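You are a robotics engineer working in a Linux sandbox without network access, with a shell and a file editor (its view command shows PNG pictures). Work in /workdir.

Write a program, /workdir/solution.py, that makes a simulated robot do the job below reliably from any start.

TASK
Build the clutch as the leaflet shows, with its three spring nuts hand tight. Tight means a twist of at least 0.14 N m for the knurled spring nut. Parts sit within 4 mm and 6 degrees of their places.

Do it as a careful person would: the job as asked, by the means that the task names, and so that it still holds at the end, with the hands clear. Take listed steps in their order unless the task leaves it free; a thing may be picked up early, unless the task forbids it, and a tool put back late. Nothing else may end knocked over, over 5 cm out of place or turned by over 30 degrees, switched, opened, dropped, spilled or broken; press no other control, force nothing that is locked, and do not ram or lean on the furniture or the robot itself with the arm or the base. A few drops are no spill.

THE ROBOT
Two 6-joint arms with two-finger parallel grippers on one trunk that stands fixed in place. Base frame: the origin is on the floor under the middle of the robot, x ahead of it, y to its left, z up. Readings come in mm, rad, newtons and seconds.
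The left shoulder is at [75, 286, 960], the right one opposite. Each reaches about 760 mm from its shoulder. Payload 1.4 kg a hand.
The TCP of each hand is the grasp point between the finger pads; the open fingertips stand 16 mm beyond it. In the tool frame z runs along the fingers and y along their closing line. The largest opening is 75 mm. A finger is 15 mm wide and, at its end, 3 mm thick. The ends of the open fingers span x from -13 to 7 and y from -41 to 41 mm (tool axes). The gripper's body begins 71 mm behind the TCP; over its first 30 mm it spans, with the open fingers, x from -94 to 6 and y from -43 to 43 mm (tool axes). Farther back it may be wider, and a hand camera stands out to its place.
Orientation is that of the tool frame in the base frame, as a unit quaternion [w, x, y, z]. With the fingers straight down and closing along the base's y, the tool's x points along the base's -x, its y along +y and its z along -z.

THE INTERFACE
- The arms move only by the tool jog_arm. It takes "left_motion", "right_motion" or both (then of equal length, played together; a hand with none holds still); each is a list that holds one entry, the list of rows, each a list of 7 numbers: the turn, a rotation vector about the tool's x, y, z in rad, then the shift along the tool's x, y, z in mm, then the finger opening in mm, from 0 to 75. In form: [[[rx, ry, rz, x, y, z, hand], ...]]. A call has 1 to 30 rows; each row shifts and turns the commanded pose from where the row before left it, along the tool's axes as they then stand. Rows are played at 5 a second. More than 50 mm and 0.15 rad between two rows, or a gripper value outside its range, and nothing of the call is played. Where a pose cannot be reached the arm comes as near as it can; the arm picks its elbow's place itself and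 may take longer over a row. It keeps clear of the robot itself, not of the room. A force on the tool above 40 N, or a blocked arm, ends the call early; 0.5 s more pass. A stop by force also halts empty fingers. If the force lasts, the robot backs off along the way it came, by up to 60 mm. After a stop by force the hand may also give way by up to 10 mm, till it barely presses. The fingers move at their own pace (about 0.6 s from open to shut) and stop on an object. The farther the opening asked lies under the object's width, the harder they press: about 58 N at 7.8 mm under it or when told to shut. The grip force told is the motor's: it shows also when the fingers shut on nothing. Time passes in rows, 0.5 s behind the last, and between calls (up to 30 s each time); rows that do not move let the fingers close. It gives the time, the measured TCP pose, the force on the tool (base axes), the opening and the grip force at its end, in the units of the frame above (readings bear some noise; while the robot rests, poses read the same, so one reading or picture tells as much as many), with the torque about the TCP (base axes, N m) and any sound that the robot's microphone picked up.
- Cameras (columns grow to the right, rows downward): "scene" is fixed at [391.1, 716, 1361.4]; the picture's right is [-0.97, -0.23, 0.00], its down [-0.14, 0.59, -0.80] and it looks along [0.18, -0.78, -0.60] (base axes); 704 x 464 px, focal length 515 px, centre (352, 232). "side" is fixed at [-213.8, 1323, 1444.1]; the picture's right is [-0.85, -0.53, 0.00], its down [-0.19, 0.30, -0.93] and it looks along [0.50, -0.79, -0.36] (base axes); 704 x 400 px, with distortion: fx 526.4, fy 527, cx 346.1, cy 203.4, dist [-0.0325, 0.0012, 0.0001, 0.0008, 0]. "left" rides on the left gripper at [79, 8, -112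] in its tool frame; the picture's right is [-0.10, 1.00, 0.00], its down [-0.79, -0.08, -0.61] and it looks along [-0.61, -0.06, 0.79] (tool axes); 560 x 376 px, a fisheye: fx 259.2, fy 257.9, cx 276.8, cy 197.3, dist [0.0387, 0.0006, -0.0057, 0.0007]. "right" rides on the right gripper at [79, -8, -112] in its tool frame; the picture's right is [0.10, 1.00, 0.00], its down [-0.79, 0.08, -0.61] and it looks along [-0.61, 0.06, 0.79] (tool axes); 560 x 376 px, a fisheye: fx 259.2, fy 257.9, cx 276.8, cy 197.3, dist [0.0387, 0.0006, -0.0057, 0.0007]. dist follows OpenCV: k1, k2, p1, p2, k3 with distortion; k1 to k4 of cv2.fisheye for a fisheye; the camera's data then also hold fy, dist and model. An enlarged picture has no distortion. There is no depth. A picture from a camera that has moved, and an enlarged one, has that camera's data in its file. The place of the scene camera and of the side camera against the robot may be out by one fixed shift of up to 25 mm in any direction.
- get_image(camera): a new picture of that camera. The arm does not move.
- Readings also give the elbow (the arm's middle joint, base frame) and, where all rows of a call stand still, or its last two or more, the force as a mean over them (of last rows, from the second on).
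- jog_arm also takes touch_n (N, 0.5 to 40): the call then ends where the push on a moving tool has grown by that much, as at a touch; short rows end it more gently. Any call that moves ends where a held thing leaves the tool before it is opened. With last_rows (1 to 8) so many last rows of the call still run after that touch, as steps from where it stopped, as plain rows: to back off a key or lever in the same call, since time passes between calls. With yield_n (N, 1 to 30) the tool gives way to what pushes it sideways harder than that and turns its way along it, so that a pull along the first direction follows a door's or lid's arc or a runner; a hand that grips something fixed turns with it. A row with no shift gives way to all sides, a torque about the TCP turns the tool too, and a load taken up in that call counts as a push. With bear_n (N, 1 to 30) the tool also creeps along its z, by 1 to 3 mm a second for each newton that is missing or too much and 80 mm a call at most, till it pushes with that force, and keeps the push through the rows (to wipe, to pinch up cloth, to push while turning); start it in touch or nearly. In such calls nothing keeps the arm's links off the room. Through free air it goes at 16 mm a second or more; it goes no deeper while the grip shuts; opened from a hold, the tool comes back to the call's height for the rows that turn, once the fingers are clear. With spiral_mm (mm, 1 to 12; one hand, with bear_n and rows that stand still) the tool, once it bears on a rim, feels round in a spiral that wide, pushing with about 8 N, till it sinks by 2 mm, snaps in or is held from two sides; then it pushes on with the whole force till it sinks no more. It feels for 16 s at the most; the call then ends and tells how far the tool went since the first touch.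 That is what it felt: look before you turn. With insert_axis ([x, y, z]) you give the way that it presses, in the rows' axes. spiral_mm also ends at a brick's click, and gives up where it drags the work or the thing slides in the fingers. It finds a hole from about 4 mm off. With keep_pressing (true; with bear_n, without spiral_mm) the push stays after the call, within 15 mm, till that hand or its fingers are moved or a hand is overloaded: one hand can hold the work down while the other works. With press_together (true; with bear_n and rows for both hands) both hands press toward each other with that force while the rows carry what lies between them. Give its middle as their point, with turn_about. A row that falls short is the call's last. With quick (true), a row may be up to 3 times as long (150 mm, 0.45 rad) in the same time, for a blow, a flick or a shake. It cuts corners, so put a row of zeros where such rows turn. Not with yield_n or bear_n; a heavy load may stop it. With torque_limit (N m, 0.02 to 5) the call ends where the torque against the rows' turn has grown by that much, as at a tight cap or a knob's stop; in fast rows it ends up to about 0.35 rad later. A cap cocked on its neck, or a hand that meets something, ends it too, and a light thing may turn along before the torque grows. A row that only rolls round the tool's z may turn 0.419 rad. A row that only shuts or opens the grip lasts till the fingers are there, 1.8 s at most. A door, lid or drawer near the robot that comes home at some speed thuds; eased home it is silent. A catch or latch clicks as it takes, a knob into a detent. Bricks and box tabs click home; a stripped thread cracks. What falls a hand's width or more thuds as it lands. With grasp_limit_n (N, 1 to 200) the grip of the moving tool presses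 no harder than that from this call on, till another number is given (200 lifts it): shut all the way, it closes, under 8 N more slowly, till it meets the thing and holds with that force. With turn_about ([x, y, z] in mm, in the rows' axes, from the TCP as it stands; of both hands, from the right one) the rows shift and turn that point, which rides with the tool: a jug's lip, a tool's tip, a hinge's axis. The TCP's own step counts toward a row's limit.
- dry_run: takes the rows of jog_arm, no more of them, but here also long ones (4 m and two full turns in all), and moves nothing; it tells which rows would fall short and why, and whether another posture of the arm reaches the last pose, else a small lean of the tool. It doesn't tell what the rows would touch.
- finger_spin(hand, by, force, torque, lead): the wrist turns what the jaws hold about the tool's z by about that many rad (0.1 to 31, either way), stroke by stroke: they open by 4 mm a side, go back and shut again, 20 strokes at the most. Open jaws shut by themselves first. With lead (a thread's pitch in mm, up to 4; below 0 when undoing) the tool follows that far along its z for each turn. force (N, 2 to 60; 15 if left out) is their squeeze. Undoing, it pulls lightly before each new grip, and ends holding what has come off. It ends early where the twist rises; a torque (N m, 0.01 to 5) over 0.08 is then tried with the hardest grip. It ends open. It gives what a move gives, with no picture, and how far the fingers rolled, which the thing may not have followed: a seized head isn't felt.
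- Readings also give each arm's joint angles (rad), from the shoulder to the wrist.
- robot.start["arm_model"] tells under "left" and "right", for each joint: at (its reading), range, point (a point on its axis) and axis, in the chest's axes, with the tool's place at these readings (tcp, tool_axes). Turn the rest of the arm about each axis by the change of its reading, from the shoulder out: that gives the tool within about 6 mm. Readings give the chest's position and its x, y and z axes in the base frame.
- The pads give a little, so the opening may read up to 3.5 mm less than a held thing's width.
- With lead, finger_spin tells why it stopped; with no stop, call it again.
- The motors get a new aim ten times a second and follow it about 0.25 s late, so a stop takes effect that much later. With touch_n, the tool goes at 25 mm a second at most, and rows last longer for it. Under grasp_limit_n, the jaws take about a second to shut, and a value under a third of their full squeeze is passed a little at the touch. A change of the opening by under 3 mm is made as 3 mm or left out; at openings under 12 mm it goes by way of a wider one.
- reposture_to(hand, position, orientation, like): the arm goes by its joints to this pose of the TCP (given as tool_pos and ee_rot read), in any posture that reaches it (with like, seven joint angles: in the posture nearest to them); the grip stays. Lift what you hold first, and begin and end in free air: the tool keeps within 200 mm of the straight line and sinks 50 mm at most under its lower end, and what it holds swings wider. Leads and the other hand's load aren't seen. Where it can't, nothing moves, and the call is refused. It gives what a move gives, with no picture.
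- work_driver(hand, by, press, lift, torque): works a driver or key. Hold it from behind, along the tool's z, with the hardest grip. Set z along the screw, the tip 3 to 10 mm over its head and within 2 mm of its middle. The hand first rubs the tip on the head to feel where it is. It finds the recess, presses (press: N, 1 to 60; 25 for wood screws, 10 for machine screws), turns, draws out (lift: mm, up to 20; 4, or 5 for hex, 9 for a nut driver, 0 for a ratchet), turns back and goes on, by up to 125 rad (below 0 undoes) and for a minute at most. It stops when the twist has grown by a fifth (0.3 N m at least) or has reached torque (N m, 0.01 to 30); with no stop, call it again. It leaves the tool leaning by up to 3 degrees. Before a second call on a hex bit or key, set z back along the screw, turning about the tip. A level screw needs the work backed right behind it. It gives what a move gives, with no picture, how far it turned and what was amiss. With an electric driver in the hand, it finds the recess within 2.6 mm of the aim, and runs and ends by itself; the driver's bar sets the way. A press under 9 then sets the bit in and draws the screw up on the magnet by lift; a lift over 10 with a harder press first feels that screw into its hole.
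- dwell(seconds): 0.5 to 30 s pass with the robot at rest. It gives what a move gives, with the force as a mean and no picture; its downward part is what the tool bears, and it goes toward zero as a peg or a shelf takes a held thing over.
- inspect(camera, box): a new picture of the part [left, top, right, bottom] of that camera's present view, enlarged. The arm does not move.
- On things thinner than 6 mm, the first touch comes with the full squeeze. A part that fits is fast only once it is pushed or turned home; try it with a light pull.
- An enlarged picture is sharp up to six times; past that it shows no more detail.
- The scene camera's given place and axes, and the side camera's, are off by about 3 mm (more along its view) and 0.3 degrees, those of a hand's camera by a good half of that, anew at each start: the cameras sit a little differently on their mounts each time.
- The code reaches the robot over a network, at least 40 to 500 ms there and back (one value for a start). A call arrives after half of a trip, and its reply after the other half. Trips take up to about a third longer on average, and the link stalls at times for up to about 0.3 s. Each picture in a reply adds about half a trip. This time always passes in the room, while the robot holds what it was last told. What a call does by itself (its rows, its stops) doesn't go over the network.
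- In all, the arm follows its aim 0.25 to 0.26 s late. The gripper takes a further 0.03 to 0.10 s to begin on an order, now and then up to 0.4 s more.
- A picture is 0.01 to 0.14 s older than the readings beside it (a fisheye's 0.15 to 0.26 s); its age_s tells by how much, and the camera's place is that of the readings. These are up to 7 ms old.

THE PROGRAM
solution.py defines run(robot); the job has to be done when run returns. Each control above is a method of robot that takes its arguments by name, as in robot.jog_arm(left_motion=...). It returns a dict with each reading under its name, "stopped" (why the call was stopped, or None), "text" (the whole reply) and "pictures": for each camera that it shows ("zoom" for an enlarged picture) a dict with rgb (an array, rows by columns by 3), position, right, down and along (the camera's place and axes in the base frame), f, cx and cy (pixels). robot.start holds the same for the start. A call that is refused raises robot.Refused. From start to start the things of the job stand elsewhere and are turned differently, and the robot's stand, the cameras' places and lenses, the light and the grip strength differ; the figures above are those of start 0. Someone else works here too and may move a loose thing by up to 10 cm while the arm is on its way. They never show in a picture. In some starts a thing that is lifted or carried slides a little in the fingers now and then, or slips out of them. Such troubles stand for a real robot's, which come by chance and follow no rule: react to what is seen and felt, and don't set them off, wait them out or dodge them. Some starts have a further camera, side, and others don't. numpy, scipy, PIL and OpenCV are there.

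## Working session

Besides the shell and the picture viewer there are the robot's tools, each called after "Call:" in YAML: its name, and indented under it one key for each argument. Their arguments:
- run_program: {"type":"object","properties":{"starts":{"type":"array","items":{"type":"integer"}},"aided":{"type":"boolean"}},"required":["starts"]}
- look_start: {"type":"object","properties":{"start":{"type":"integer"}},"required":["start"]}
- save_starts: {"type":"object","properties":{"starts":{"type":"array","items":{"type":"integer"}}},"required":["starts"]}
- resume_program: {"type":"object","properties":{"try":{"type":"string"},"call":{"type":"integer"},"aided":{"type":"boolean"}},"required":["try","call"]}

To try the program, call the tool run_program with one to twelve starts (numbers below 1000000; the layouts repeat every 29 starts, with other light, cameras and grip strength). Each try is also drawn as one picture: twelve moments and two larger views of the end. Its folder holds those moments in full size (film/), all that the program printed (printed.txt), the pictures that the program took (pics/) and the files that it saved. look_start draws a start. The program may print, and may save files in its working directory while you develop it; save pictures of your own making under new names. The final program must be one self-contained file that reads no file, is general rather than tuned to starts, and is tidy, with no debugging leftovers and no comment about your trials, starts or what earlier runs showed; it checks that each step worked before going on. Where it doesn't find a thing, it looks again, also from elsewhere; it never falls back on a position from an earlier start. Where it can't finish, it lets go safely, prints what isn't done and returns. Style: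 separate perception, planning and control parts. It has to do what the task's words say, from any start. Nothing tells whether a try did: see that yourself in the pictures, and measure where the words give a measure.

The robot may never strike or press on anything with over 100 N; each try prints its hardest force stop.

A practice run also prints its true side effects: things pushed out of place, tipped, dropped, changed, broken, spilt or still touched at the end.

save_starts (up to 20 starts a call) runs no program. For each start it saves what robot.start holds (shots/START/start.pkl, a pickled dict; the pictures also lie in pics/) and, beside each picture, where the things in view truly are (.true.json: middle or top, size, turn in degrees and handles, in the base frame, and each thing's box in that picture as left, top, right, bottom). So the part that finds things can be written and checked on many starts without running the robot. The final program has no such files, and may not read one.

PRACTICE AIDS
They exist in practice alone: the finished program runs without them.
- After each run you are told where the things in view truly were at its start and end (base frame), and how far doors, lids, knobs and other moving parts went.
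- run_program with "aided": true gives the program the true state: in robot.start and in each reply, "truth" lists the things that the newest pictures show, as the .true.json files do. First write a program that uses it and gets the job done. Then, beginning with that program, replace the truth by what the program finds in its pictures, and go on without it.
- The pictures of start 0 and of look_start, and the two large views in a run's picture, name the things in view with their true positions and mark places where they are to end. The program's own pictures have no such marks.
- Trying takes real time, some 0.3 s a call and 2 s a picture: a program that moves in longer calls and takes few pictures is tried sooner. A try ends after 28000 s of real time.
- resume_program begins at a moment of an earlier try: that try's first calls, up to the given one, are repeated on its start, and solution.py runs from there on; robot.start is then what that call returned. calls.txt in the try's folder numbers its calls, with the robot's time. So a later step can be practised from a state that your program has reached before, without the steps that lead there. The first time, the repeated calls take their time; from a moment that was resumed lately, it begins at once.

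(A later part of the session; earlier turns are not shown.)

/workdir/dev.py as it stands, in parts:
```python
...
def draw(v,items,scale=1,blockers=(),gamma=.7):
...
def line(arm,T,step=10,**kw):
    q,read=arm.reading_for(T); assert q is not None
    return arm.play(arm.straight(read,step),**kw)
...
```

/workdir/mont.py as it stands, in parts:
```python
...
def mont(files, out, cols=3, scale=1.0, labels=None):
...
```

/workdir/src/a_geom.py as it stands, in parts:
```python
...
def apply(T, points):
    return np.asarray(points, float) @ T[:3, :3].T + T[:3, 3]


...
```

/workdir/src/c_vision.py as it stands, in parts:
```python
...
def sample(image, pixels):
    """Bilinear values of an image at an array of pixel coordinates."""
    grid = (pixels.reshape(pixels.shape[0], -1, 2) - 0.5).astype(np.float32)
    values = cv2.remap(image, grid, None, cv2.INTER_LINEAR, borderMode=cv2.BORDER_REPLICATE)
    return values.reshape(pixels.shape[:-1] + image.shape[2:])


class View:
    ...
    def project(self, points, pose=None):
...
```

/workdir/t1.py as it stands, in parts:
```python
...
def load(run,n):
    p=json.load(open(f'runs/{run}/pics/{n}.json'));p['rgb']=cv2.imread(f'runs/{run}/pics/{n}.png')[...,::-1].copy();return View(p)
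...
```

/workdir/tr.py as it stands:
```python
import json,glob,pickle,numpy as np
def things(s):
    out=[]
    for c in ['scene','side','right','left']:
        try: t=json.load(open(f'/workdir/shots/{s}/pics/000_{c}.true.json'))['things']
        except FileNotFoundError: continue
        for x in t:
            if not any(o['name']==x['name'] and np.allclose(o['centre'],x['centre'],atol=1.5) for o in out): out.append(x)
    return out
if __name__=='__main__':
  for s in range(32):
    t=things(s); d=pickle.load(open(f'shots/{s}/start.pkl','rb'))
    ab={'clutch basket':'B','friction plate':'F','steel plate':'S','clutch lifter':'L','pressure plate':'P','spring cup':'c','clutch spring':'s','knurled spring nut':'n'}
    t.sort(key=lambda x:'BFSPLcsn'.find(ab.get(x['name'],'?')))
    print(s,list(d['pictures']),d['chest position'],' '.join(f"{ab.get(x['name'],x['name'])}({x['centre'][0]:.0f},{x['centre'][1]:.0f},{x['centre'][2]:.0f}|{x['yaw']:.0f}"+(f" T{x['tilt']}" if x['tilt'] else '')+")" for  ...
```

```bash
cd /workdir && cat src/e_control.py dev.py solution.py
```

```text
from d_arm import *


# ======================================================================================
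# CONTROL 1: moving one arm by true poses and taking pictures
# ======================================================================================
def tool_axes(azimuth, pitch, roll=0.0):
    """Fingers that lean from straight down by pitch toward the azimuth; with no roll they close level."""
    return rot_z(azimuth) @ rot([0, -pitch, 0]) @ rot_z(roll) @ np.diag([-1.0, 1.0, -1.0])


class Arm:
    def __init__(self, rig, name, kinematics):
        self.rig, self.name, self.kinematics = rig, name, kinematics
        self.read = None
        self.note(rig.robot.start)
        self.command, self.opening = self.read, min(self.gap, 75.0)
        self.lens = View(name, rig.robot.start["pictures"][name])
        self.mount = inv(self.read) @ self.lens.read_pose

    def note(self, reply):
        name = self.name
        self.q = np.array(reply[name + "_joint angles"])[MOVING_JOINTS]
        read = frame(reply[name + "_tool_pos"], self.kinematics.forward(self.q)[:3, :3])
        if self.read is not None:
            moved = offset(read, self.read)
            self.rig.calibration.travelled(name, max(0.0, norm(moved[:3]) + 200 * norm(moved[3:]) - 0.4))
        self.read = read
        self.gap, self.grip = reply[name + "_finger_gap"], reply[name + "_grasp_force"]
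        self.force, self.torque = np.array(reply[name + "_wrist_force"]), np.array(reply[name + "_wrist_torque"])

    @property
    def pose(self):
        return self.rig.calibration.tool(self.name, self.q, self.read)

    def reading_for(self, pose, seed=None):
        """The joint angles and the reading at which the tool truly has a pose, or None."""
        q = self.q if seed is None else seed
        read = self.kinematics.forward(q)
        for _ in range(4):
            read = read @ inv(self.rig.calibration.tool(self.name, q, read)) @ pose
            q = self.kinematics.solve(read, q)
            if q is None:
                return None, None
        return q, read

    def play(self, commands, openings=None, **options):
        """Send commanded poses (in the frame of the readings) as rows; True if none was cut short."""
        openings = [self.opening] * len(commands) if openings is None else openings
        for first in range(0, len(commands), 30):
            rows, last = [], self.command
            for pose, opening in zip(commands[first:first + 30], openings[first:first + 30]):
                step = inv(last) @ pose
                rows.append([*map(float, rotvec(step[:3, :3])), *map(float, step[:3, 3]), float(opening)])
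                last = pose
            reply = self.rig.call("jog_arm", **{self.name + "_motion": [rows]}, **options)
            self.command, self.opening = last, rows[-1][6]
            if reply["stopped"] or any("out of reach" in key for key in reply):
                self.command = self.read
                return False
        return True

    def straight(self, goal, step=25.0, turn=0.1, start=None):
        """Commands on a straight line from the present command to a goal."""
        start = self.command if start is None else start
        way = offset(goal, start)
        count = int(max(1, np.ceil(norm(way[:3]) / step), np.ceil(norm(way[3:]) / turn)))
        return [nudged(start, way * (i + 1) / count) for i in range(count)]

    def swept(self, goal_q, start_q=None, step=35.0):
        """Commands along a straight line in joint space, eased at both ends."""
        if start_q is None:
            start_q = self.kinematics.solve(self.command, self.q)
            start_q = self.q if start_q is None else start_q
        fine = [self.kinematics.forward(start_q + (goal_q - start_q) * t) for t in np.linspace(0, 1, 9)]
        hops = np.array([offset(b, a) for a, b in zip(fine, fine[1:])])
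        longest = max(np.linalg.norm(hops[:, :3], axis=1).max() / step, np.linalg.norm(hops[:, 3:], axis=1).max() / 0.11)
        t = np.linspace(0, 1, int(np.ceil(8 * 1.25 * longest)) + 2)[1:]
        return [self.kinematics.forward(start_q + (goal_q - start_q) * s) for s in t - np.sin(2 * np.pi * t) / (8 * np.pi)]

    def set_opening(self, opening, **options):
        return self.play([self.command], [opening], **options)


class Rig:
    """The robot with its two arms, its cameras and what has been learnt about them."""

    def __init__(self, robot):
        self.robot = robot
        start = robot.start
        chest = frame(start["chest position"], Rotation.from_matrix(np.array(start["chest axes"]).T).as_matrix())
        kinematics = {name: Kinematics(start["arm_model"][name], chest) for name in ("left", "right")}
        self.calibration = Calibration(kinematics)
        self.arms = {name: Arm(self, name, k) for name, k in kinematics.items()}
        self.fixed = {name: View(name, picture) for name, picture in start["pictures"].items()
                      if name in ("scene", "side")}
        self.reply = start

    def call(self, tool, **arguments):
        self.reply = getattr(self.robot, tool)(**arguments)
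        for arm in self.arms.values():
            arm.note(self.reply)
        return self.reply

    def register(self, view):
        if view.camera in self.arms:
            arm = self.arms[view.camera]
            view.q, view.read_tool = arm.q, view.read_pose @ inv(arm.mount)
        view.pose = self.calibration.camera(view)
        return view

    def picture(self, camera):
        return self.register(View(camera, self.robot.get_image(camera=camera)["pictures"][camera]))

    def zoom(self, camera, points, padding=8.0):
        """An enlarged picture that holds the points with some padding (mm), or None if they are out of view."""
        if camera in self.arms:
            arm = self.arms[camera]
            lens, pose = arm.lens, arm.pose @ arm.mount
        else:
            lens = self.fixed[camera]
            pose = self.calibration.camera(lens)
        points = np.atleast_2d(points)
        pixels = lens.project(points, pose)
        pad = padding * lens.focal[0] / np.linalg.norm(points - pose[:3, 3], axis=1).min()
        low, high = np.maximum(pixels.min(0) - pad, 0), np.minimum(pixels.max(0) + pad, lens.size)
        if (high - low).min() < 8:
            return None
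        box = [int(low[0]), int(low[1]), int(np.ceil(high[0])), int(np.ceil(high[1]))]
        return self.register(View(camera, self.robot.inspect(camera=camera, box=box)["pictures"]["zoom"]))
"""development helpers (not part of the solution)"""
import sys,pickle,json,time,os
sys.path.insert(0,'/workdir/src')
from e_control import *
np.set_printoptions(precision=2,suppress=True,linewidth=200)
_log=None
def log(*a):
    global _log
    if _log is None: _log=open('log.txt','w')
    print(*[('%.2f'%x if isinstance(x,float) else x) for x in a],file=_log,flush=True)
def fmt(e): return '%s %s'%(np.round(e[:3],2),np.round(deg(e[3:]),2))
def fpose(T): return '%s tilt %.1f yaw %.1f'%(np.round(T[:3,3],1),deg(tilt_of(T)),deg(yaw_of(T)))
def draw(v,items,scale=1,blockers=(),gamma=.7):
    im=cv2.resize((255*(v.rgb[...,::-1]/255)**gamma).astype(np.uint8),None,fx=scale,fy=scale,interpolation=cv2.INTER_CUBIC)
    for k,(S,T) in enumerate(items):
        P,Tn=v.outline(S,T,list(blockers)+[x for j,x in enumerate(items) if j!=k])
        if not len(P):continue
        u,n=v.trace(P,Tn,T)
        for a,m in zip(u*scale-.5,n):
            t=np.array([m[1],-m[0]])*1.5;cv2.line(im,tuple(((a-t)*16).astype(int)),tuple(((a+t)*16).astype(int)),[(0,255,0),(255,0,255),(0,255,255),(255,255,0)][k%4],1,cv2.LINE_AA,4)
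    return im
_n=[0]
def snap(name,v,items=(),**k):
    _n[0]+=1;os.makedirs('dbg',exist_ok=True);cv2.imwrite(f'dbg/{_n[0]:03d}_{name}.jpg',draw(v,items,**k))
def keep(name,v,**extra):
    os.makedirs('views',exist_ok=True);c=v.cache;v.cache={};b=v.blockers;v.blockers=[];pickle.dump((v,extra),open(f'views/{name}.pkl','wb'));v.cache=c;v.blockers=b
def ring_points(T,r,zs): return apply(T,[polar(r,a,z) for a in np.arange(12)*np.pi/6 for z in zs])
def truth_pose(t): return frame([*t['centre'][:2],t['foot_top_z'][0]],rot_z(rad(t['yaw'])))
def go(arm,T,opening=None,**kw):
    q,read=arm.reading_for(T,ArmErrors.TYPICAL); assert q is not None and arm.kinematics.margin(q)>-.1,(q,T)
    c=arm.swept(q);c+=[c[-1]]*2
    return arm.play(c,None if opening is None else [opening]*len(c),**kw)
def line(arm,T,step=10,**kw):
    q,read=arm.reading_for(T); assert q is not None
    return arm.play(arm.straight(read,step),**kw)
def see_basket(rig,cam,blockers=(),name=None):
    cal=rig.calibration
    v=rig.zoom(cam,ring_points(cal.basket,70,(30,80)),10)
    fit=locate(v,BASKET,cal.basket,cal.basket_doubt(v)+spread(.3,.1),blockers,good=.62)
    e=offset(fit.pose,cal.basket)
    if fit.quality>.5: cal.see_basket(v,fit)
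    log('basket',cam,fit.quality,fit.count,'innov',fmt(e),'now',fpose(cal.basket))
    if name: snap(name,v,[(BASKET,fit.pose)])
    return v,fit
def azim(arm,p): d=np.asarray(p)-arm.kinematics.base; return np.arctan2(d[1],d[0])
import sys; sys.path.insert(0,'/workdir')
from dev import *
def run(robot):
    rig=Rig(robot);cal=rig.calibration;R=rig.arms['right']
    B=truth_pose([t for t in robot.start['truth'] if t['name']=='clutch basket'][0]);cal.set_basket(B,.5,.5);b=B[:3,3]
    see_basket(rig,'scene')
    az=azim(R,b)
    for d,z,da,p in((-120,170,0,15),(-60,130,30,30),(-60,130,-30,30),(-20,115,0,35)):
        go(R,frame(b+d*heading(az)+z*UP,tool_axes(az+rad(da),rad(p))));see_basket(rig,'right')
    # play and small moves
    def true():
        v=rig.zoom('right',ring_points(cal.basket,60,(50,80)),5);f=locate(v,BASKET,cal.basket,spread(2,1),good=.6)
        return cal.basket@inv(f.pose)@R.pose
    t0=true();r0=R.read;c0=R.command
    for d in [(0,0,-4),(0,0,4),(0,0,4),(0,0,-4),(3,0,0),(-3,0,0),(-3,0,0),(3,0,0),(0,3,0),(0,-3,0),(0,-3,0),(0,3,0),(0,0,20),(0,0,-20),(0,20,0),(0,-20,0)]:
        R.play(R.straight(shifted(R.command,d),5)+[shifted(R.command,d)]*2);t=true()
        log(d,'read-cmd',fmt(offset(R.read,R.command)),'true-read',fmt(offset(t,t0)-offset(R.read,r0)),R.force)
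    # finger profile
    eye=cal.camera(rig.fixed['scene'])[:3,3]
    for k,(da,g) in enumerate(((0,0),(75,40))):
        p=b+[-100,-30,130];d=eye-p;a=np.arctan2(d[1],d[0])-np.pi/2+rad(da)
        go(R,frame(p,tool_axes(a,rad(10))),g);see_basket(rig,'right')
        v=rig.zoom('scene',[apply(R.pose,x) for x in([0,0,20],[-60,0,-80],[30,0,-80])],15);keep(f'finger{k}',v,tool=R.pose,gap=R.gap)
        v=rig.zoom('scene',[apply(R.pose,x) for x in([0,0,20],[-100,0,-150],[110,0,-130])],15);keep(f'hand{k}',v,tool=R.pose,gap=R.gap)
    # touch the table
    p=b+[-135,0,40];go(R,frame(p+[0,0,60],tool_axes(az,rad(30))),0);line(R,frame(p,tool_axes(az,rad(30))));see_basket(rig,'right')
    for tn in(3,6):
        ok=R.play(R.straight(shifted(R.command,[0,0,-36]),2),touch_n=tn);log(rig.reply['text']);log(ok,R.pose[:3,3],R.force)
        R.play([R.command]*3);log('rest',R.pose[:3,3],R.force)
        for i in range(3):
            R.play([shifted(R.command,[0,0,-2])]*3);log('push',R.pose[:3,3],R.force)
        R.play(R.straight(shifted(R.command,[0,0,26]),5));log('up',R.pose[:3,3],offset(R.read,R.command)[:3])
    # pull the basket by the inside of its hub wall
    T=frame(apply(cal.basket,[0,0,0])+[-50,0,120],tool_axes(az,rad(25)));line(R,shifted(R.pose,[0,0,90]));go(R,T)
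    see_basket(rig,'right')
```

View /workdir/start0/pics/000_scene.png

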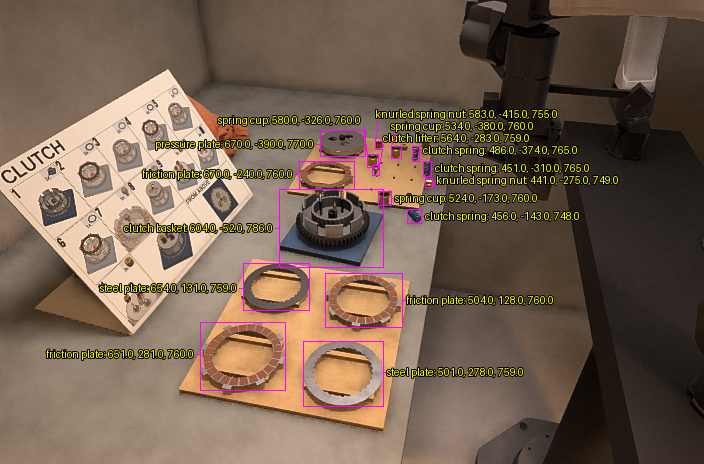

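```bash
cd /workdir && cat mont.py && ls runs/008_start2 runs/008_start2/views runs/008_start2/pics | head -80 && python3 tr.py | head -70
```

```text
import sys, cv2, numpy as np
def mont(files, out, cols=3, scale=1.0, labels=None):
    ims=[cv2.imread(f) if isinstance(f,str) else f for f in files]
    ims=[cv2.resize(i,None,fx=scale,fy=scale,interpolation=cv2.INTER_AREA if scale<1 else cv2.INTER_CUBIC) for i in ims]
    h=max(i.shape[0] for i in ims); w=max(i.shape[1] for i in ims)
    rows=(len(ims)+cols-1)//cols
    M=np.zeros((rows*h,cols*w,3),np.uint8)
    for k,i in enumerate(ims):
        r,c=divmod(k,cols); M[r*h:r*h+i.shape[0],c*w:c*w+i.shape[1]]=i
        l=labels[k] if labels else (files[k].split('/')[-1] if isinstance(files[k],str) else str(k))
        cv2.putText(M,l,(c*w+3,r*h+14),0,0.45,(0,255,255),1)
    cv2.imwrite(out,M)
if __name__=='__main__':
    mont(sys.argv[4:],sys.argv[1],int(sys.argv[2]),float(sys.argv[3]))
runs/008_start2:
calls.txt
film
film.png
log.txt
pics
printed.txt
solution.py
views

runs/008_start2/pics:
000_left.json
000_left.png
000_right.json
000_right.png
000_scene.json
000_scene.png
000_side.json
000_side.png
001_zoom.json
001_zoom.png
003_zoom.json
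003_zoom.png
006_zoom.json
006_zoom.png
008_zoom.json
008_zoom.png
011_zoom.json
011_zoom.png
012_zoom.json
012_zoom.png
014_zoom.json
014_zoom.png
016_zoom.json
016_zoom.png
019_zoom.json
019_zoom.png
021_zoom.json
021_zoom.png
023_zoom.json
023_zoom.png
026_zoom.json
026_zoom.png
028_zoom.json
028_zoom.png
030_zoom.json
030_zoom.png
033_zoom.json
033_zoom.png
035_zoom.json
035_zoom.png
037_zoom.json
037_zoom.png
040_zoom.json
040_zoom.png
042_zoom.json
042_zoom.png
044_zoom.json
044_zoom.png
047_zoom.json
047_zoom.png
049_zoom.json
049_zoom.png
052_zoom.json
052_zoom.png
053_zoom.json
053_zoom.png
054_zoom.json
054_zoom.png
057_zoom.json
057_zoom.png
058_zoom.json
058_zoom.png
059_zoom.json
059_zoom.png
063_zoom.json
063_zoom.png
082_zoom.json
082_zoom.png

0 ['scene', 'right', 'left', 'side'] [0.1, 0.1, 959.9] B(604,-52,786|-95) F(504,128,760|-89) F(651,281,760|-89) F(670,-240,760|-90) S(501,278,759|-89) S(654,131,759|-89) P(670,-390,770|-90) L(564,-283,759|-17) c(524,-173,760|66) c(534,-380,760|-122) c(580,-326,760|-173) s(456,-143,748|37 T90) s(451,-310,765|-150) s(486,-374,765|-10) n(441,-275,749|91 T90) n(583,-415,755|-15)
1 ['scene', 'right', 'left', 'side'] [-0.1, 0.1, 960.2] B(593,-15,786|83) F(452,199,760|-91) F(606,345,760|-91) F(620,-190,760|-90) S(456,349,759|-91) S(602,195,759|-91) P(649,-342,767|-56 T7) L(486,-275,759|-14) c(510,-165,760|-90) c(510,-225,760|-90) c(531,-289,760|-177) s(468,-98,748|180 T90) s(402,-290,765|107) s(511,-396,765|71) n(405,-159,755|37) n(418,-222,755|-123)
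2 ['scene', 'right', 'left', 'side'] [-0.1, -0.0, 960.0] B(558,-1,786|-74) F(475,190,760|-89) F(622,343,760|-89) F(620,-190,760|-90) S(472,340,759|-89) S(625,193,759|-89) P(620,-340,770|-90) L(522,-347,759|-39) c(414,-184,760|-64) c(499,-215,760|-157) c(533,-390,760|155) s(457,-175,765|125) s(433,-389,765|91) s(533,-278,765|-80) n(416,-128,755|31) n(406,-355,755|-61)
3 ['scene', 'right', 'left', 'side'] [0.1, -0.2, 960.0] B(584,-8,786|-82) F(448,175,760|-90) F(597,326,760|-90) F(625,-193,760|-87) S(447,325,759|-90) S(598,176,759|-90) P(658,-397,766|-115 T14) L(461,-338,759|54) c(503,-139,760|14) c(542,-355,760|85) c(524,-281,760|29) s(391,-355,756|114) s(447,-236,765|-3) s(594,-290,765|128) n(434,-177,755|-87) n(535,-213,755|-143)
4 ['scene', 'right', 'left', 'side'] [-0.1, -0.0, 960.0] B(665,45,786|-82) F(524,228,760|-89) F(671,381,760|-89) F(670,-140,760|-90) S(521,378,759|-89) S(674,231,759|-89) P(696,-321,766|65 T6) L(558,-274,759|-108) c(488,-49,751|9 T83) c(485,-161,760|-5) c(452,-318,760|-28) s(433,-134,748|90 T90) s(541,-167,765|154) s(585,-350,765|155) n(553,-126,755|119) n(537,-342,755|172)
5 ['scene', 'right', 'left', 'side'] [0.0, 0.0, 959.9] B(528,3,786|-20) F(470,190,760|-90) F(620,340,760|-90) F(620,-190,760|-90) S(470,340,759|-90) S(620,190,759|-90) P(599,-369,766|92 T5) L(414,-355,759|50) c(372,-269,751|82 T83) c(509,-343,760|61) c(513,-270,760|127) s(474,-177,765|12) s(430,-390,765|154) s(468,-331,765|176) n(423,-129,755|-78) n(490,-221,755|47)
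6 ['scene', 'right', 'left', 'side'] [0.2, 0.1, 959.9] B(550,50,786|-90) F(463,227,760|-89) F(610,379,760|-89) F(620,-140,760|-90) S(460,377,759|-89) S(613,229,759|-89) P(654,-346,763|-36 T11) L(410,-326,759|-21) c(522,-44,751|0 T83) c(507,-342,760|-7) c(517,-271,760|-4) s(453,-142,765|168) s(404,-279,765|-62) s(502,-306,765|87) n(430,-81,755|22) n(548,-321,755|-49)
7 ['scene', 'right', 'left', 'side'] [0.1, 0.1, 960.0] B(593,-57,786|-170) F(457,126,760|-91) F(611,272,760|-91) F(620,-240,760|-90) S(461,276,759|-91) S(607,122,759|-91) P(631,-446,766|71 T14) L(412,-371,759|-110) c(510,-215,760|-90) c(441,-262,760|129) c(432,-428,760|29) s(434,-161,756|45) s(477,-399,765|-115) s(491,-349,765|-124) n(430,-215,755|-90) n(526,-398,755|-12)
8 ['scene', 'right', 'left', 'side'] [-0.0, 0.1, 960.0] B(581,-2,786|-157) F(471,198,760|-90) F(621,348,760|-90) F(607,-198,760|-91) S(471,348,759|-90) S(621,198,759|-90) P(606,-399,767|78 T14) L(452,-285,759|-25) c(462,-157,760|135) c(403,-331,760|88) c(495,-321,760|90) s(412,-190,765|-55) s(515,-375,765|65) s(442,-329,765|-16) n(419,-131,755|180) n(404,-376,755|140)
9 ['scene', 'right', 'left', 'side'] [-0.0, -0.1, 959.9] B(488,106,786|19) F(365,295,760|-89) F(512,448,760|-89) F(520,-90,760|-90) S(362,445,759|-89) S(515,298,759|-89) P(509,-227,770|-71) L(338,-177,759|18) c(374,-41,760|81) c(410,-125,760|-90) c(330,-107,760|-139) s(418,-26,765|-114) s(394,-295,765|96) s(281,-288,748|90 T90) n(379,-79,755|-99) n(381,-228,755|-86)
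10 ['scene', 'right', 'left', 'side'] [-0.1, 0.0, 960.0] B(600,-50,786|-90) F(517,140,760|-92) F(671,285,760|-92) F(670,-240,760|-90) S(521,290,759|-92) S(667,135,759|-92) P(670,-390,770|-90) L(532,-299,759|79) c(555,-144,751|-8 T83) c(574,-253,760|162) c(571,-322,760|118) s(447,-162,756|10) s(589,-382,765|-66) s(468,-430,765|114) n(480,-215,755|-90) n(468,-302,755|178)
11 ['scene', 'right', 'left', 'side'] [0.0, -0.1, 960.1] B(595,13,786|7) F(516,196,760|-89) F(663,349,760|-89) F(670,-190,760|-90) S(513,346,759|-89) S(666,199,759|-89) P(672,-358,770|-136) L(536,-337,759|-173) c(560,-165,760|-90) c(532,-218,760|-146) c(560,-285,760|-90) s(480,-133,765|-96) s(504,-258,765|99) s(560,-385,765|-3) n(439,-373,750|71 T31) n(478,-328,755|7)
12 ['scene', 'right', 'left', 'side'] [-0.0, 0.1, 960.0] B(584,-101,786|-9) F(453,86,760|-91) F(605,234,760|-91) F(620,-290,760|-90) S(455,236,759|-91) S(603,84,759|-91) P(617,-458,770|33) L(415,-465,759|166) c(488,-273,760|-161) c(510,-491,760|-163) c(510,-385,760|-90) s(405,-195,748|-1 T90) s(507,-451,765|-140) s(460,-342,765|96) n(417,-277,755|-52) n(430,-325,755|-90)
13 ['scene', 'right', 'left', 'side'] [-0.0, -0.0, 959.9] B(551,-44,786|-14) F(470,140,760|-90) F(620,290,760|-90) F(619,-240,760|-88) S(470,290,759|-90) S(620,140,759|-90) P(624,-365,770|-18) L(446,-399,759|-72) c(430,-158,751|-21 T83) c(527,-259,760|108) c(461,-442,760|-138) s(468,-221,765|-88) s(525,-321,765|-69) s(527,-423,765|49) n(503,-192,755|6) n(478,-358,755|76)
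14 ['scene', 'right', 'left', 'side'] [-0.0, 0.1, 959.9] B(531,114,786|-176) F(470,290,760|-90) F(620,440,760|-90) F(620,-70,760|-83) S(470,440,759|-90) S(620,290,759|-90) P(652,-224,770|-20) L(440,-170,759|56) c(476,-46,760|178) c(441,-226,760|38) c(544,-286,760|-23) s(404,-29,765|-156) s(527,-138,765|175) s(529,-103,765|-84) n(404,-89,755|26) n(490,-168,755|-161)
15 ['scene', 'right', 'left', 'side'] [-0.0, 0.1, 960.1] B(593,0,786|-85) F(492,196,760|-95) F(654,333,760|-95) F(670,-190,760|-90) S(504,345,759|-95) S(642,184,759|-95) P(670,-340,770|-90) L(454,-336,759|-117) c(465,-127,760|35) c(560,-225,760|-90) c(514,-206,760|-38) s(493,-167,765|-3) s(512,-301,765|-96) s(589,-367,765|35) n(441,-260,751|-81 T38) n(460,-213,755|-79)
16 ['scene', 'right', 'left', 'side'] [-0.1, -0.2, 960.0] B(529,7,786|8) F(470,190,760|-90) F(620,340,760|-90) F(620,-190,760|-90) S(470,340,759|-90) S(620,190,759|-90) P(657,-396,762|-148 T11) L(528,-382,759|-110) c(420,-127,760|-26) c(402,-326,760|66) c(546,-306,760|150) s(414,-187,765|-156) s(420,-376,765|178) s(513,-202,765|-160) n(498,-111,751|16 T33) n(407,-232,755|24)
17 ['scene', 'right', 'left', 'side'] [-0.0, -0.1, 960.0] B(624,0,786|-94) F(520,190,760|-90) F(670,340,760|-90) F(670,-190,760|-90) S(520,340,759|-90) S(670,190,759|-90) P(670,-340,770|-90) L(569,-396,759|164) c(560,-165,760|-90) c(502,-312,760|78) c(565,-317,760|6) s(451,-148,765|-122) s(489,-219,765|-143) s(502,-357,765|139) n(536,-111,749|179 T90) n(464,-353,755|-82)
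18 ['scene', 'right', 'left', 'side'] [-0.2, -0.0, 960.0] B(539,-56,786|-95) F(399,148,760|-95) F(561,285,760|-95) F(570,-240,760|-90) S(411,298,759|-95) S(549,136,759|-95) P(571,-404,770|32) L(363,-369,759|71) c(376,-141,751|2 T83) c(461,-336,760|-161) c(442,-381,760|-68) s(450,-175,765|-128) s(420,-275,765|-90) s(420,-335,765|-90) n(340,-284,751|1 T33) n(366,-422,755|67)
19 ['scene', 'right', 'left', 'side'] [-0.1, -0.1, 960.1] B(560,-119,786|-176) F(395,61,760|-88) F(539,217,760|-88) F(552,-295,760|-91) S(389,211,759|-88) S(545,67,759|-88) P(540,-469,768|5 T7) L(423,-497,759|136) c(400,-210,751|-159) c(361,-429,760|130) c(414,-338,760|60) s(429,-263,765|168) s(403,-425,765|-74) s(401,-387,765|-91) n(363,-267,755|-91) n(359,-309,755|95)
20 ['scene', 'right', 'left', 'side'] [-0.0, 0.1, 959.9] B(595,60,786|-81) F(470,240,760|-90) F(620,390,760|-90) F(620,-140,760|-90) S(470,390,759|-90) S(620,240,759|-90) P(625,-316,770|-165) L(443,-303,759|59) c(444,-43,751|-179 T83) c(489,-192,760|43) c(510,-235,760|-90) s(376,-219,748|-88 T90) s(516,-306,765|31) s(468,-249,765|22) n(503,-59,749|-180 T21) n(430,-175,755|-90)
21 ['scene', 'right', 'left', 'side'] [-0.0, 0.1, 960.0] B(638,-22,786|-93) F(472,193,760|-88) F(616,349,760|-88) F(620,-190,760|-90) S(466,343,759|-88) S(622,200,759|-88) P(638,-357,769|-29 T8) L(424,-261,759|41) c(429,-124,760|159) c(528,-328,760|-102) c(510,-285,760|-90) s(419,-167,765|128) s(500,-378,765|-14) s(452,-319,765|-173) n(392,-301,751|126 T38) n(473,-273,755|-100)
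22 ['scene', 'right', 'left', 'side'] [0.0, -0.1, 960.0] B(600,-100,786|-90) F(511,88,760|-89) F(659,240,760|-89) F(670,-290,760|-90) S(509,238,759|-89) S(661,90,759|-89) P(670,-440,770|-90) L(500,-485,759|-88) c(542,-271,760|129) c(560,-325,760|-90) c(451,-470,760|-7) s(550,-209,756|171) s(537,-499,765|-151) s(469,-330,765|113) n(461,-237,755|-134) n(534,-419,755|27)
23 ['scene', 'right', 'left', 'side'] [0.0, -0.1, 960.0] B(502,-14,786|-84) F(456,166,760|-87) F(599,323,760|-87) F(620,-190,760|-90) S(449,316,759|-87) S(606,173,759|-87) P(620,-340,770|-90) L(489,-395,759|152) c(525,-176,760|-94) c(417,-282,760|-156) c(471,-286,760|108) s(483,-130,765|-177) s(469,-334,765|91) s(520,-344,765|-110) n(430,-165,755|-90) n(471,-240,755|131)
24 ['scene', 'right', 'left', 'side'] [-0.0, -0.1, 959.9] B(508,110,786|-14) F(470,290,760|-90) F(620,440,760|-90) F(620,-90,760|-90) S(470,440,759|-90) S(620,290,759|-90) P(620,-240,770|-90) L(437,-299,759|92) c(372,-109,751|92 T83) c(433,-202,760|-111) c(530,-224,760|-64) s(411,-31,765|35) s(536,-294,765|168) s(470,-185,765|-90) n(513,-77,755|44) n(437,-141,755|-2)
25 ['scene', 'right', 'left', 'side'] [-0.1, 0.0, 959.9] B(648,-47,786|105) F(520,140,760|-90) F(670,290,760|-90) F(670,-240,760|-90) S(520,290,759|-90) S(670,140,759|-90) P(646,-361,766|177 T5) L(520,-420,759|-90) c(421,-318,751|95 T83) c(476,-400,760|-159) c(537,-296,760|-32) s(511,-190,765|89) s(495,-268,765|141) s(520,-335,765|-90) n(462,-231,755|178) n(536,-373,755|24)
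26 ['scene', 'right', 'left', 'side'] [0.1, 0.1, 960.0] B(566,-2,786|-90) F(451,187,760|-89) F(598,340,760|-89) F(620,-190,760|-90) S(448,337,759|-89) S(601,190,759|-89) P(615,-372,770|-39) L(479,-326,759|-30) c(406,-175,760|-52) c(484,-387,760|-138) c(510,-285,760|-90) s(458,-125,765|-79) s(408,-227,765|-39) s(505,-206,765|-112) n(423,-112,751|-114 T39) n(436,-330,755|-34)
27 ['scene', 'right', 'left', 'side'] [-0.1, -0.0, 960.0] B(599,7,786|107) F(470,190,760|-90) F(620,340,760|-90) F(620,-190,760|-90) S(470,340,759|-90) S(620,190,759|-90) P(644,-370,766|-116 T6) L(443,-368,759|-155) c(519,-136,760|-143) c(510,-225,760|-90) c(456,-214,760|55) s(376,-266,748|90 T90) s(449,-262,765|-47) s(531,-337,765|-78) n(472,-131,755|41) n(417,-306,755|-69)
28 ['scene', 'right', 'left', 'side'] [0.2, -0.1, 960.1] B(506,-11,786|-85) F(456,190,760|-93) F(614,332,760|-93) F(620,-190,760|-90) S(464,339,759|-93) S(606,182,759|-93) P(620,-340,770|-90) L(536,-397,759|-54) c(372,-178,751|-86 T83) c(498,-323,760|74) c(430,-362,760|-82) s(534,-184,765|93) s(470,-225,765|-90) s(503,-240,765|102) n(430,-165,755|-90) n(538,-312,755|-10)
29 ['scene', 'right', 'left', 'side'] [-0.1, 0.1, 960.0] B(604,-52,786|-95) F(504,128,760|-89) F(651,281,760|-89) F(670,-240,760|-90) S(501,278,759|-89) S(654,131,759|-89) P(670,-390,770|-90) L(564,-283,759|-17) c(524,-173,760|66) c(534,-380,760|-122) c(580,-326,760|-173) s(456,-143,748|37 T90) s(451,-310,765|-150) s(486,-374,765|-10) n(441,-275,749|91 T90) n(583,-415,755|-15)
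30 ['scene', 'right', 'left', 'side'] [0.0, 0.2, 959.9] B(593,-15,786|83) F(452,199,760|-91) F(606,345,760|-91) F(620,-190,760|-90) S(456,349,759|-91) S(602,195,759|-91) P(649,-342,767|-56 T7) L(486,-275,759|-14) c(510,-165,760|-90) c(510,-225,760|-90) c(531,-289,760|-177) s(468,-98,748|180 T90) s(402,-290,765|107) s(511,-396,765|71) n(405,-159,755|37) n(418,-222,755|-123)
31 ['scene', 'right', 'left', 'side'] [0.1, -0.1, 959.8] B(558,-1,786|-74) F(475,190,760|-89) F(623,342,760|-89) F(620,-190,760|-90) S(473,340,759|-89) S(625,192,759|-89) P(620,-340,770|-90) L(522,-347,759|-39) c(414,-184,760|-64) c(499,-215,760|-157) c(533,-390,760|154) s(457,-175,765|125) s(433,-389,765|91) s(533,-278,765|-80) n(416,-128,755|31) n(406,-355,755|-61)
```

```bash
cd /workdir && cat > g1.py <<'E'
from dev import *
from mont import mont
ims=[]
for n in ('finger0','finger1','hand0','hand1'):
    v,e=pickle.load(open(f'runs/008_start2/views/{n}.pkl','rb'))
    im=draw(v,[],scale=1,gamma=.45)
    T=e['tool']
    for k,c in enumerate([(0,0,255),(0,255,0),(255,0,0)]):
        a=v.project(apply(T,np.array([[0,0,0.],np.eye(3)[k]*20])))
        cv2.line(im,tuple(a[0].astype(int)),tuple(a[1].astype(int)),c,1)
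    print(n,im.shape,e['gap'],apply(inv(T),v.eye))
    ims.append(im)
mont(ims,'tmp/a.png',2,1.0)
E
python3 g1.py
```

```text
finger0 (464, 704, 3) 0.0 [ -98.39  815.7  -539.18]
finger1 (464, 704, 3) 40.0 [-868.32  215.14 -412.43]
hand0 (464, 704, 3) 0.0 [ -98.39  815.7  -539.18]
hand1 (464, 704, 3) 40.0 [-868.32  215.14 -412.43]
```

View /workdir/tmp/a.png

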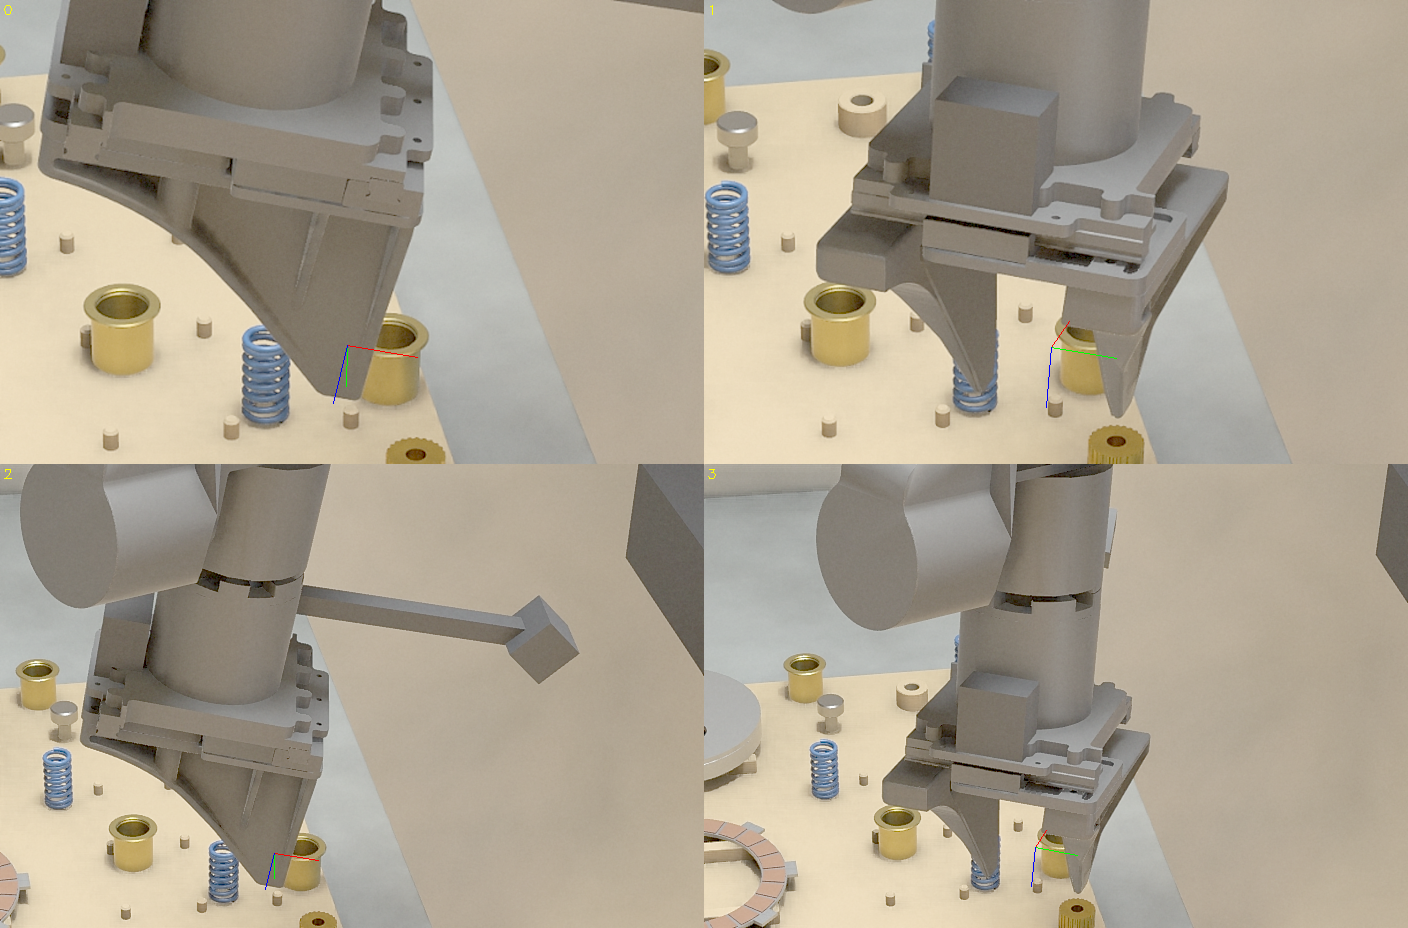

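```bash
cd /workdir && cat > g1.py <<'E'
from dev import *
from mont import mont
def rect(n,ax,fixed,ur,vr,s=6):
    v,e=pickle.load(open(f'runs/008_start2/views/{n}.pkl','rb'));T=e['tool']
    U,V=np.meshgrid(np.arange(*ur,1/s),np.arange(*vr,1/s))
    P=np.zeros(U.shape+(3,));P[...,ax]=U;P[...,2]=V;P[...,1-ax]=fixed
    px=v.project(apply(T,P))
    im=sample((255*(v.rgb[...,::-1]/255)**.45).astype(np.uint8),px)
    for u in range(ur[0],ur[1],10):
        cv2.line(im,((u-ur[0])*s,0),((u-ur[0])*s,im.shape[0]),(0,255,0) if u else (0,0,255),1);cv2.putText(im,str(u),((u-ur[0])*s+2,24),0,.4,(255,255,255))
    for w in range(vr[0],vr[1],10):
        cv2.line(im,(0,(w-vr[0])*s),(im.shape[1],(w-vr[0])*s),(0,255,0) if w else (0,0,255),1);cv2.putText(im,str(w),(2,(w-vr[0])*s+12),0,.4,(255,255,255))
    return im
mont([rect('finger0',0,0,(-100,20),(-90,30)),rect('finger1',1,-3,(-60,60),(-90,30))],'tmp/a.png',2,1.0)
E
python3 g1.py
```

```text
(no output)
```

View /workdir/tmp/a.png

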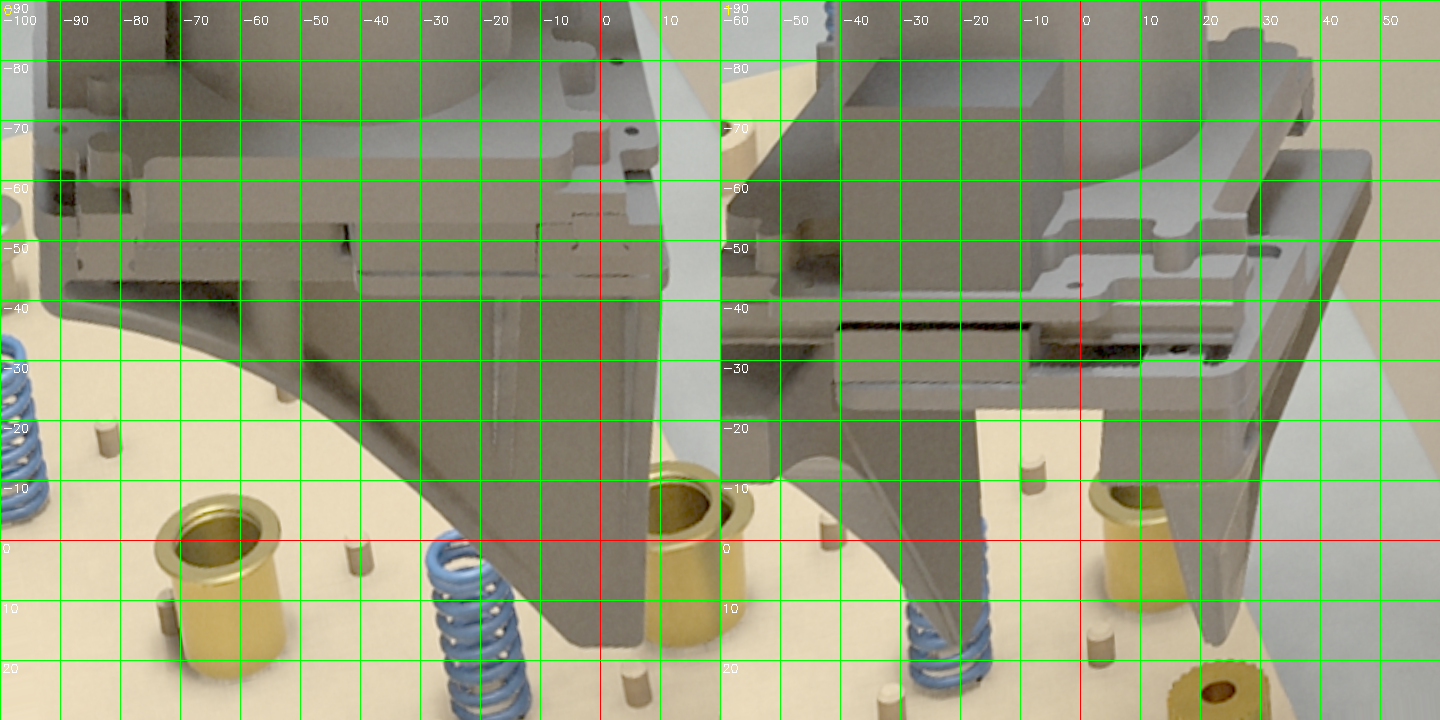

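```bash
cd /workdir && cat runs/008_start2/log.txt | cut -c1-260 | head -90; sed -n 1,30p runs/008_start2/calls.txt | cut -c1-200; python3 - <<'E'
import pickle,json
s=pickle.load(open('/workdir/shots/2/start.pkl','rb'))
print(json.dumps(s['arm_model']['right']))
print([k for k in s])
E
```

```text
basket scene 0.73 1028 innov [ -8.23 -10.28 -10.63] [ 0.4  -0.19 -0.34] now [558.  -1. 740.] tilt 0.0 yaw -74.2
basket right 0.72 982 innov [-3.83 -4.88 -5.45] [-1.56  1.36  0.23] now [558.  -1. 740.] tilt 0.0 yaw -74.2
basket right 0.73 949 innov [ 1.16 -1.2  -0.2 ] [ 0.19  0.08 -0.24] now [558.  -1. 740.] tilt 0.0 yaw -74.2
basket right 0.70 1001 innov [1.5  0.96 1.15] [ 0.17 -0.17 -0.35] now [558.  -1. 740.] tilt 0.0 yaw -74.2
basket right 0.73 937 innov [ 0.91 -0.91  0.21] [ 0.   -0.03 -0.19] now [558.  -1. 740.] tilt 0.0 yaw -74.2
(0, 0, -4) read-cmd [-0.89  1.05  3.79] [-0.02 -0.33 -0.03] true-read [ 0.23 -0.28 -0.04] [ 0.01  0.01 -0.  ] [-0.8  0.2  0.2]
(0, 0, 4) read-cmd [-1.59  0.45 -0.01] [-0.11 -0.19 -0.09] true-read [ 0.13 -0.34 -0.46] [ 0.   -0.01 -0.02] [ 0.1 -1.   0. ]
(0, 0, 4) read-cmd [-1.09  0.65 -1.41] [-0.11 -0.19 -0.03] true-read [ 0.08 -0.36 -0.3 ] [-0.   -0.02 -0.05] [-1.2 -1.  -0.6]
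(0, 0, -4) read-cmd [-1.49  0.35 -0.01] [-0.11 -0.19 -0.09] true-read [-0.13 -0.21 -0.28] [ 0.01  0.   -0.02] [ 0.4  0.7 -0.2]
(3, 0, 0) read-cmd [-1.89  0.15  2.29] [ 0.01 -0.32 -0.04] true-read [-0.22  0.13 -0.16] [ 0.01 -0.03  0.02] [-1.2 -0.6  0. ]
(-3, 0, 0) read-cmd [-1.19 -0.45 -1.11] [-0.2   0.03  0.07] true-read [ 0.2  -0.67 -0.3 ] [-0.    0.02 -0.07] [ 0.7  0.9 -0.3]
(-3, 0, 0) read-cmd [-1.79 -1.55 -3.01] [-0.29  0.17  0.07] true-read [ 0.61 -1.09 -0.34] [-0.02  0.   -0.11] [ 1.4  1.8 -0.1]
(3, 0, 0) read-cmd [-2.19 -0.45  0.69] [-0.08 -0.17  0.07] true-read [ 0.48 -0.77 -0.04] [-0.01  0.02 -0.06] [-1.4 -0.5 -0.3]
(0, 3, 0) read-cmd [-1.59 -1.75  1.39] [-0.05 -0.28 -0.03] true-read [ 0.93 -1.84  0.08] [ 0.    0.01 -0.17] [-0.6 -1.5 -0.2]
(0, -3, 0) read-cmd [-0.89 -0.15  1.39] [-0.02 -0.27 -0.04] true-read [ 0.32 -0.33 -0.09] [-0.01  0.   -0.05] [0.9 0.3 0.5]
(0, -3, 0) read-cmd [-2.39 -0.55 -2.81] [-0.32  0.23 -0.06] true-read [ 0.04 -0.03 -0.06] [-0.01 -0.01  0.02] [0.7 1.  0.2]
(0, 3, 0) read-cmd [-1.29 -1.35 -0.31] [-0.11 -0.05  0.12] true-read [ 0.6  -1.22 -0.16] [-0.    0.04 -0.11] [-1.  -1.6  0. ]
(0, 0, 20) read-cmd [-1.99 -0.95 -4.01] [-0.26  0.19  0.12] true-read [ 0.95 -1.83 -0.2 ] [-0.01  0.   -0.19] [-0.3 -0.6 -0.6]
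(0, 0, -20) read-cmd [0.41 0.25 4.99] [ 0.21 -0.59  0.12] true-read [ 0.6  -1.21  0.14] [-0.   -0.04 -0.12] [-0.1 -0.5  1.4]
(0, 20, 0) read-cmd [ 0.51 -0.15  3.09] [ 0.2  -0.5   0.19] true-read [ 1.04 -2.05 -0.22] [ 0.03  0.04 -0.2 ] [-0.8 -0.3  0.9]
(0, -20, 0) read-cmd [-0.49  0.25 -3.21] [-0.29  0.11 -0.09] true-read [ 0.05 -0.08 -0.34] [-0.02  0.01 -0.04] [ 1.   2.3 -0.5]
basket right 0.63 988 innov [-0.13  0.24  0.1 ] [-0.05  0.02  0.18] now [558.  -1. 740.] tilt 0.0 yaw -74.2
basket right 0.66 987 innov [-0.22  1.77 -0.18] [ 0.16 -0.01  0.18] now [558.  -1. 740.] tilt 0.0 yaw -74.2
basket right 0.61 727 innov [-1.53 -0.4   0.18] [-0.01  0.18 -0.09] now [558.  -1. 740.] tilt 0.0 yaw -74.2
clock: 60.5
left_tool_pos: [296.1, 409.4, 971.2]
left_ee_rot: [0.001, -0.003, 1.0, 0.006]
left_wrist_force: [0.6, 0.0, -0.9]
left_wrist_torque: [0.01, -0.01, 0.01]
left_finger_gap: 75.0
left_grasp_force: 0.1
left_joint angles: [-0.367, 0.103, 0.0, 1.751, 1.281, 1.581, -0.363]
left_elbow: [104.0, 316.9, 1223.0]
right_tool_pos: [425.1, -1.2, 778.9]
right_ee_rot: [0.237, -0.262, 0.934, 0.06]
right_wrist_force: [0.5, -0.2, -0.1]
right_wrist_torque: [0.01, -0.01, 0.03]
right_finger_gap: 0.0
right_grasp_force: 43.5
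right_joint angles: [0.703, 0.716, 0.0, 1.721, 0.216, 1.656, 0.136]
right_elbow: [207.0, -175.0, 1158.9]
right joints allow a turn about the tool's z of: [1.92, -2.269]
chest position: [-0.1, -0.0, 960.0]
chest axes: [[1.0, 0.0, 0.0], [0.0, 1.0, 0.0], [0.0, 0.0, 1.0]]
stopped in row 2 (right hand): the force on the tool changed by as much as was asked; the commanded pose now lies on the row's line, as far along as the tool got
False [424.06  -0.63 781.39] [ 0.5 -0.2 -0.1]
rest [423.38  -1.31 780.27] [ 0.2  0.9 -0.4]
push [423.5   -2.31 779.68] [2.7 1.8 0.1]
push [423.87  -0.72 780.03] [0.4 0.5 0.1]
push [424.45  -0.03 780.06] [ 0.7 -1.1  1.3]
up [422.43  -1.24 798.49] [-1.4 -0.7 -2.9]
clock: 71.8
left_tool_pos: [296.1, 409.4, 971.2]
left_ee_rot: [0.001, -0.003, 1.0, 0.006]
left_wrist_force: [0.0, 1.1, -0.4]
left_wrist_torque: [-0.01, 0.02, 0.01]
left_finger_gap: 75.0
left_grasp_force: 0.0
left_joint angles: [-0.367, 0.103, 0.0, 1.751, 1.281, 1.581, -0.363]
left_elbow: [104.0, 316.9, 1223.0]
right_tool_pos: [425.0, -1.3, 764.2]
right_ee_rot: [0.239, -0.261, 0.933, 0.061]
right_wrist_force: [0.4, -0.3, 0.2]
right_wrist_torque: [-0.03, 0.01, -0.01]
right_finger_gap: 0.0
right_grasp_force: 43.8
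right_joint angles: [0.703, 0.747, 0.0, 1.738, 0.164, 1.656, 0.136]
right_elbow: [212.0, -170.8, 1154.1]
right joints allow a turn about the tool's z of: [1.92, -2.269]
chest position: [-0.1, -0.0, 960.0]
chest axes: [[1.0, 0.0, 0.0], [0.0, 1.0, 0.0], [0.0, 0.0, 1.0]]
True [424.    -0.69 766.8 ] [ 0.4 -0.3  0.2]
rest [423.89  -0.48 766.98] [ 0.3  0.1 -1.3]
push [423.52  -0.96 764.48] [ 0.1 -0.8 -0.6]
push [422.87  -1.27 761.88] [-0.6  0.1  0.8]
push [423.95  -0.48 761.92] [-0.4  0.7 -0.1]
up [422.13  -2.   781.95] [-1.8 -1.5 -3.5]
basket right 0.70 982 innov [ 0.98 -0.86  0.11] [ 0.03 -0.01 -0.15] now [558.  -1. 740.] tilt 0.0 yaw -74.2
1 0.1 s inspect
2 3.7 s jog_arm
3 3.9 s inspect
4 6.9 s jog_arm
5 7.1 s inspect
6 11.2 s jog_arm
7 11.4 s inspect
8 14.4 s jog_arm
9 14.6 s inspect
10 15.0 s inspect
11 16.5 s jog_arm
12 16.7 s inspect
13 18.2 s jog_arm
14 18.4 s inspect
15 19.9 s jog_arm
16 20.1 s inspect
17 21.5 s jog_arm
18 21.7 s inspect
19 23.2 s jog_arm
20 23.4 s inspect
21 24.9 s jog_arm
22 25.1 s inspect
23 26.6 s jog_arm
24 26.8 s inspect
25 28.3 s jog_arm
26 28.5 s inspect
27 29.9 s jog_arm
28 30.1 s inspect
29 31.6 s jog_arm
30 31.9 s inspect
{"at": [0.11083, 0.2145, 0.0, 1.5118, 1.42192, 1.57341, 0.111], "range": [[-2.58309, 3.01942], [-1.53589, 2.05949], [0.0, 0.0], [0.03491, 3.05433], [-1.53589, 1.53589], [0.03491, 3.10669], [-2.05949, 2.05949]], "point": [[60.0, -300.0, -40.9], [79.9, -297.8, 0.0], [79.9, -297.8, 0.0], [135.7, -291.5, 257.9], [385.5, -263.8, 279.3], [424.3, -259.5, 205.0], [384.8, -264.0, 170.0]], "axis": [[0.0, 0.0, 1.0], [-0.1106, 0.9939, 0.0], [0.0, 0.0, 0.0], [-0.1106, 0.9939, 0.0], [-0.1106, 0.9939, 0.0], [-0.9938, -0.1106, 0.0068], [-0.0064, -0.0034, -1.0]], "slides": [false, false, false, false, false, false, false], "tcp": [340.0, -264.4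, 39.2], "tool_axes": [[-1.0, 0.0003, 0.0064], [0.0002, 1.0, -0.0034], [-0.0064, -0.0034, -1.0]]}
['stopped', 'text', 'clock', 'left_tool_pos', 'left_ee_rot', 'left_wrist_force', 'left_wrist_torque', 'left_finger_gap', 'left_grasp_force', 'left_joint angles', 'left_elbow', 'right_tool_pos', 'right_ee_rot', 'right_wrist_force', 'right_wrist_torque', 'right_finger_gap', 'right_grasp_force', 'right_joint angles', 'right_elbow', 'chest position', 'chest axes', 'pictures', 'arm_model']
```

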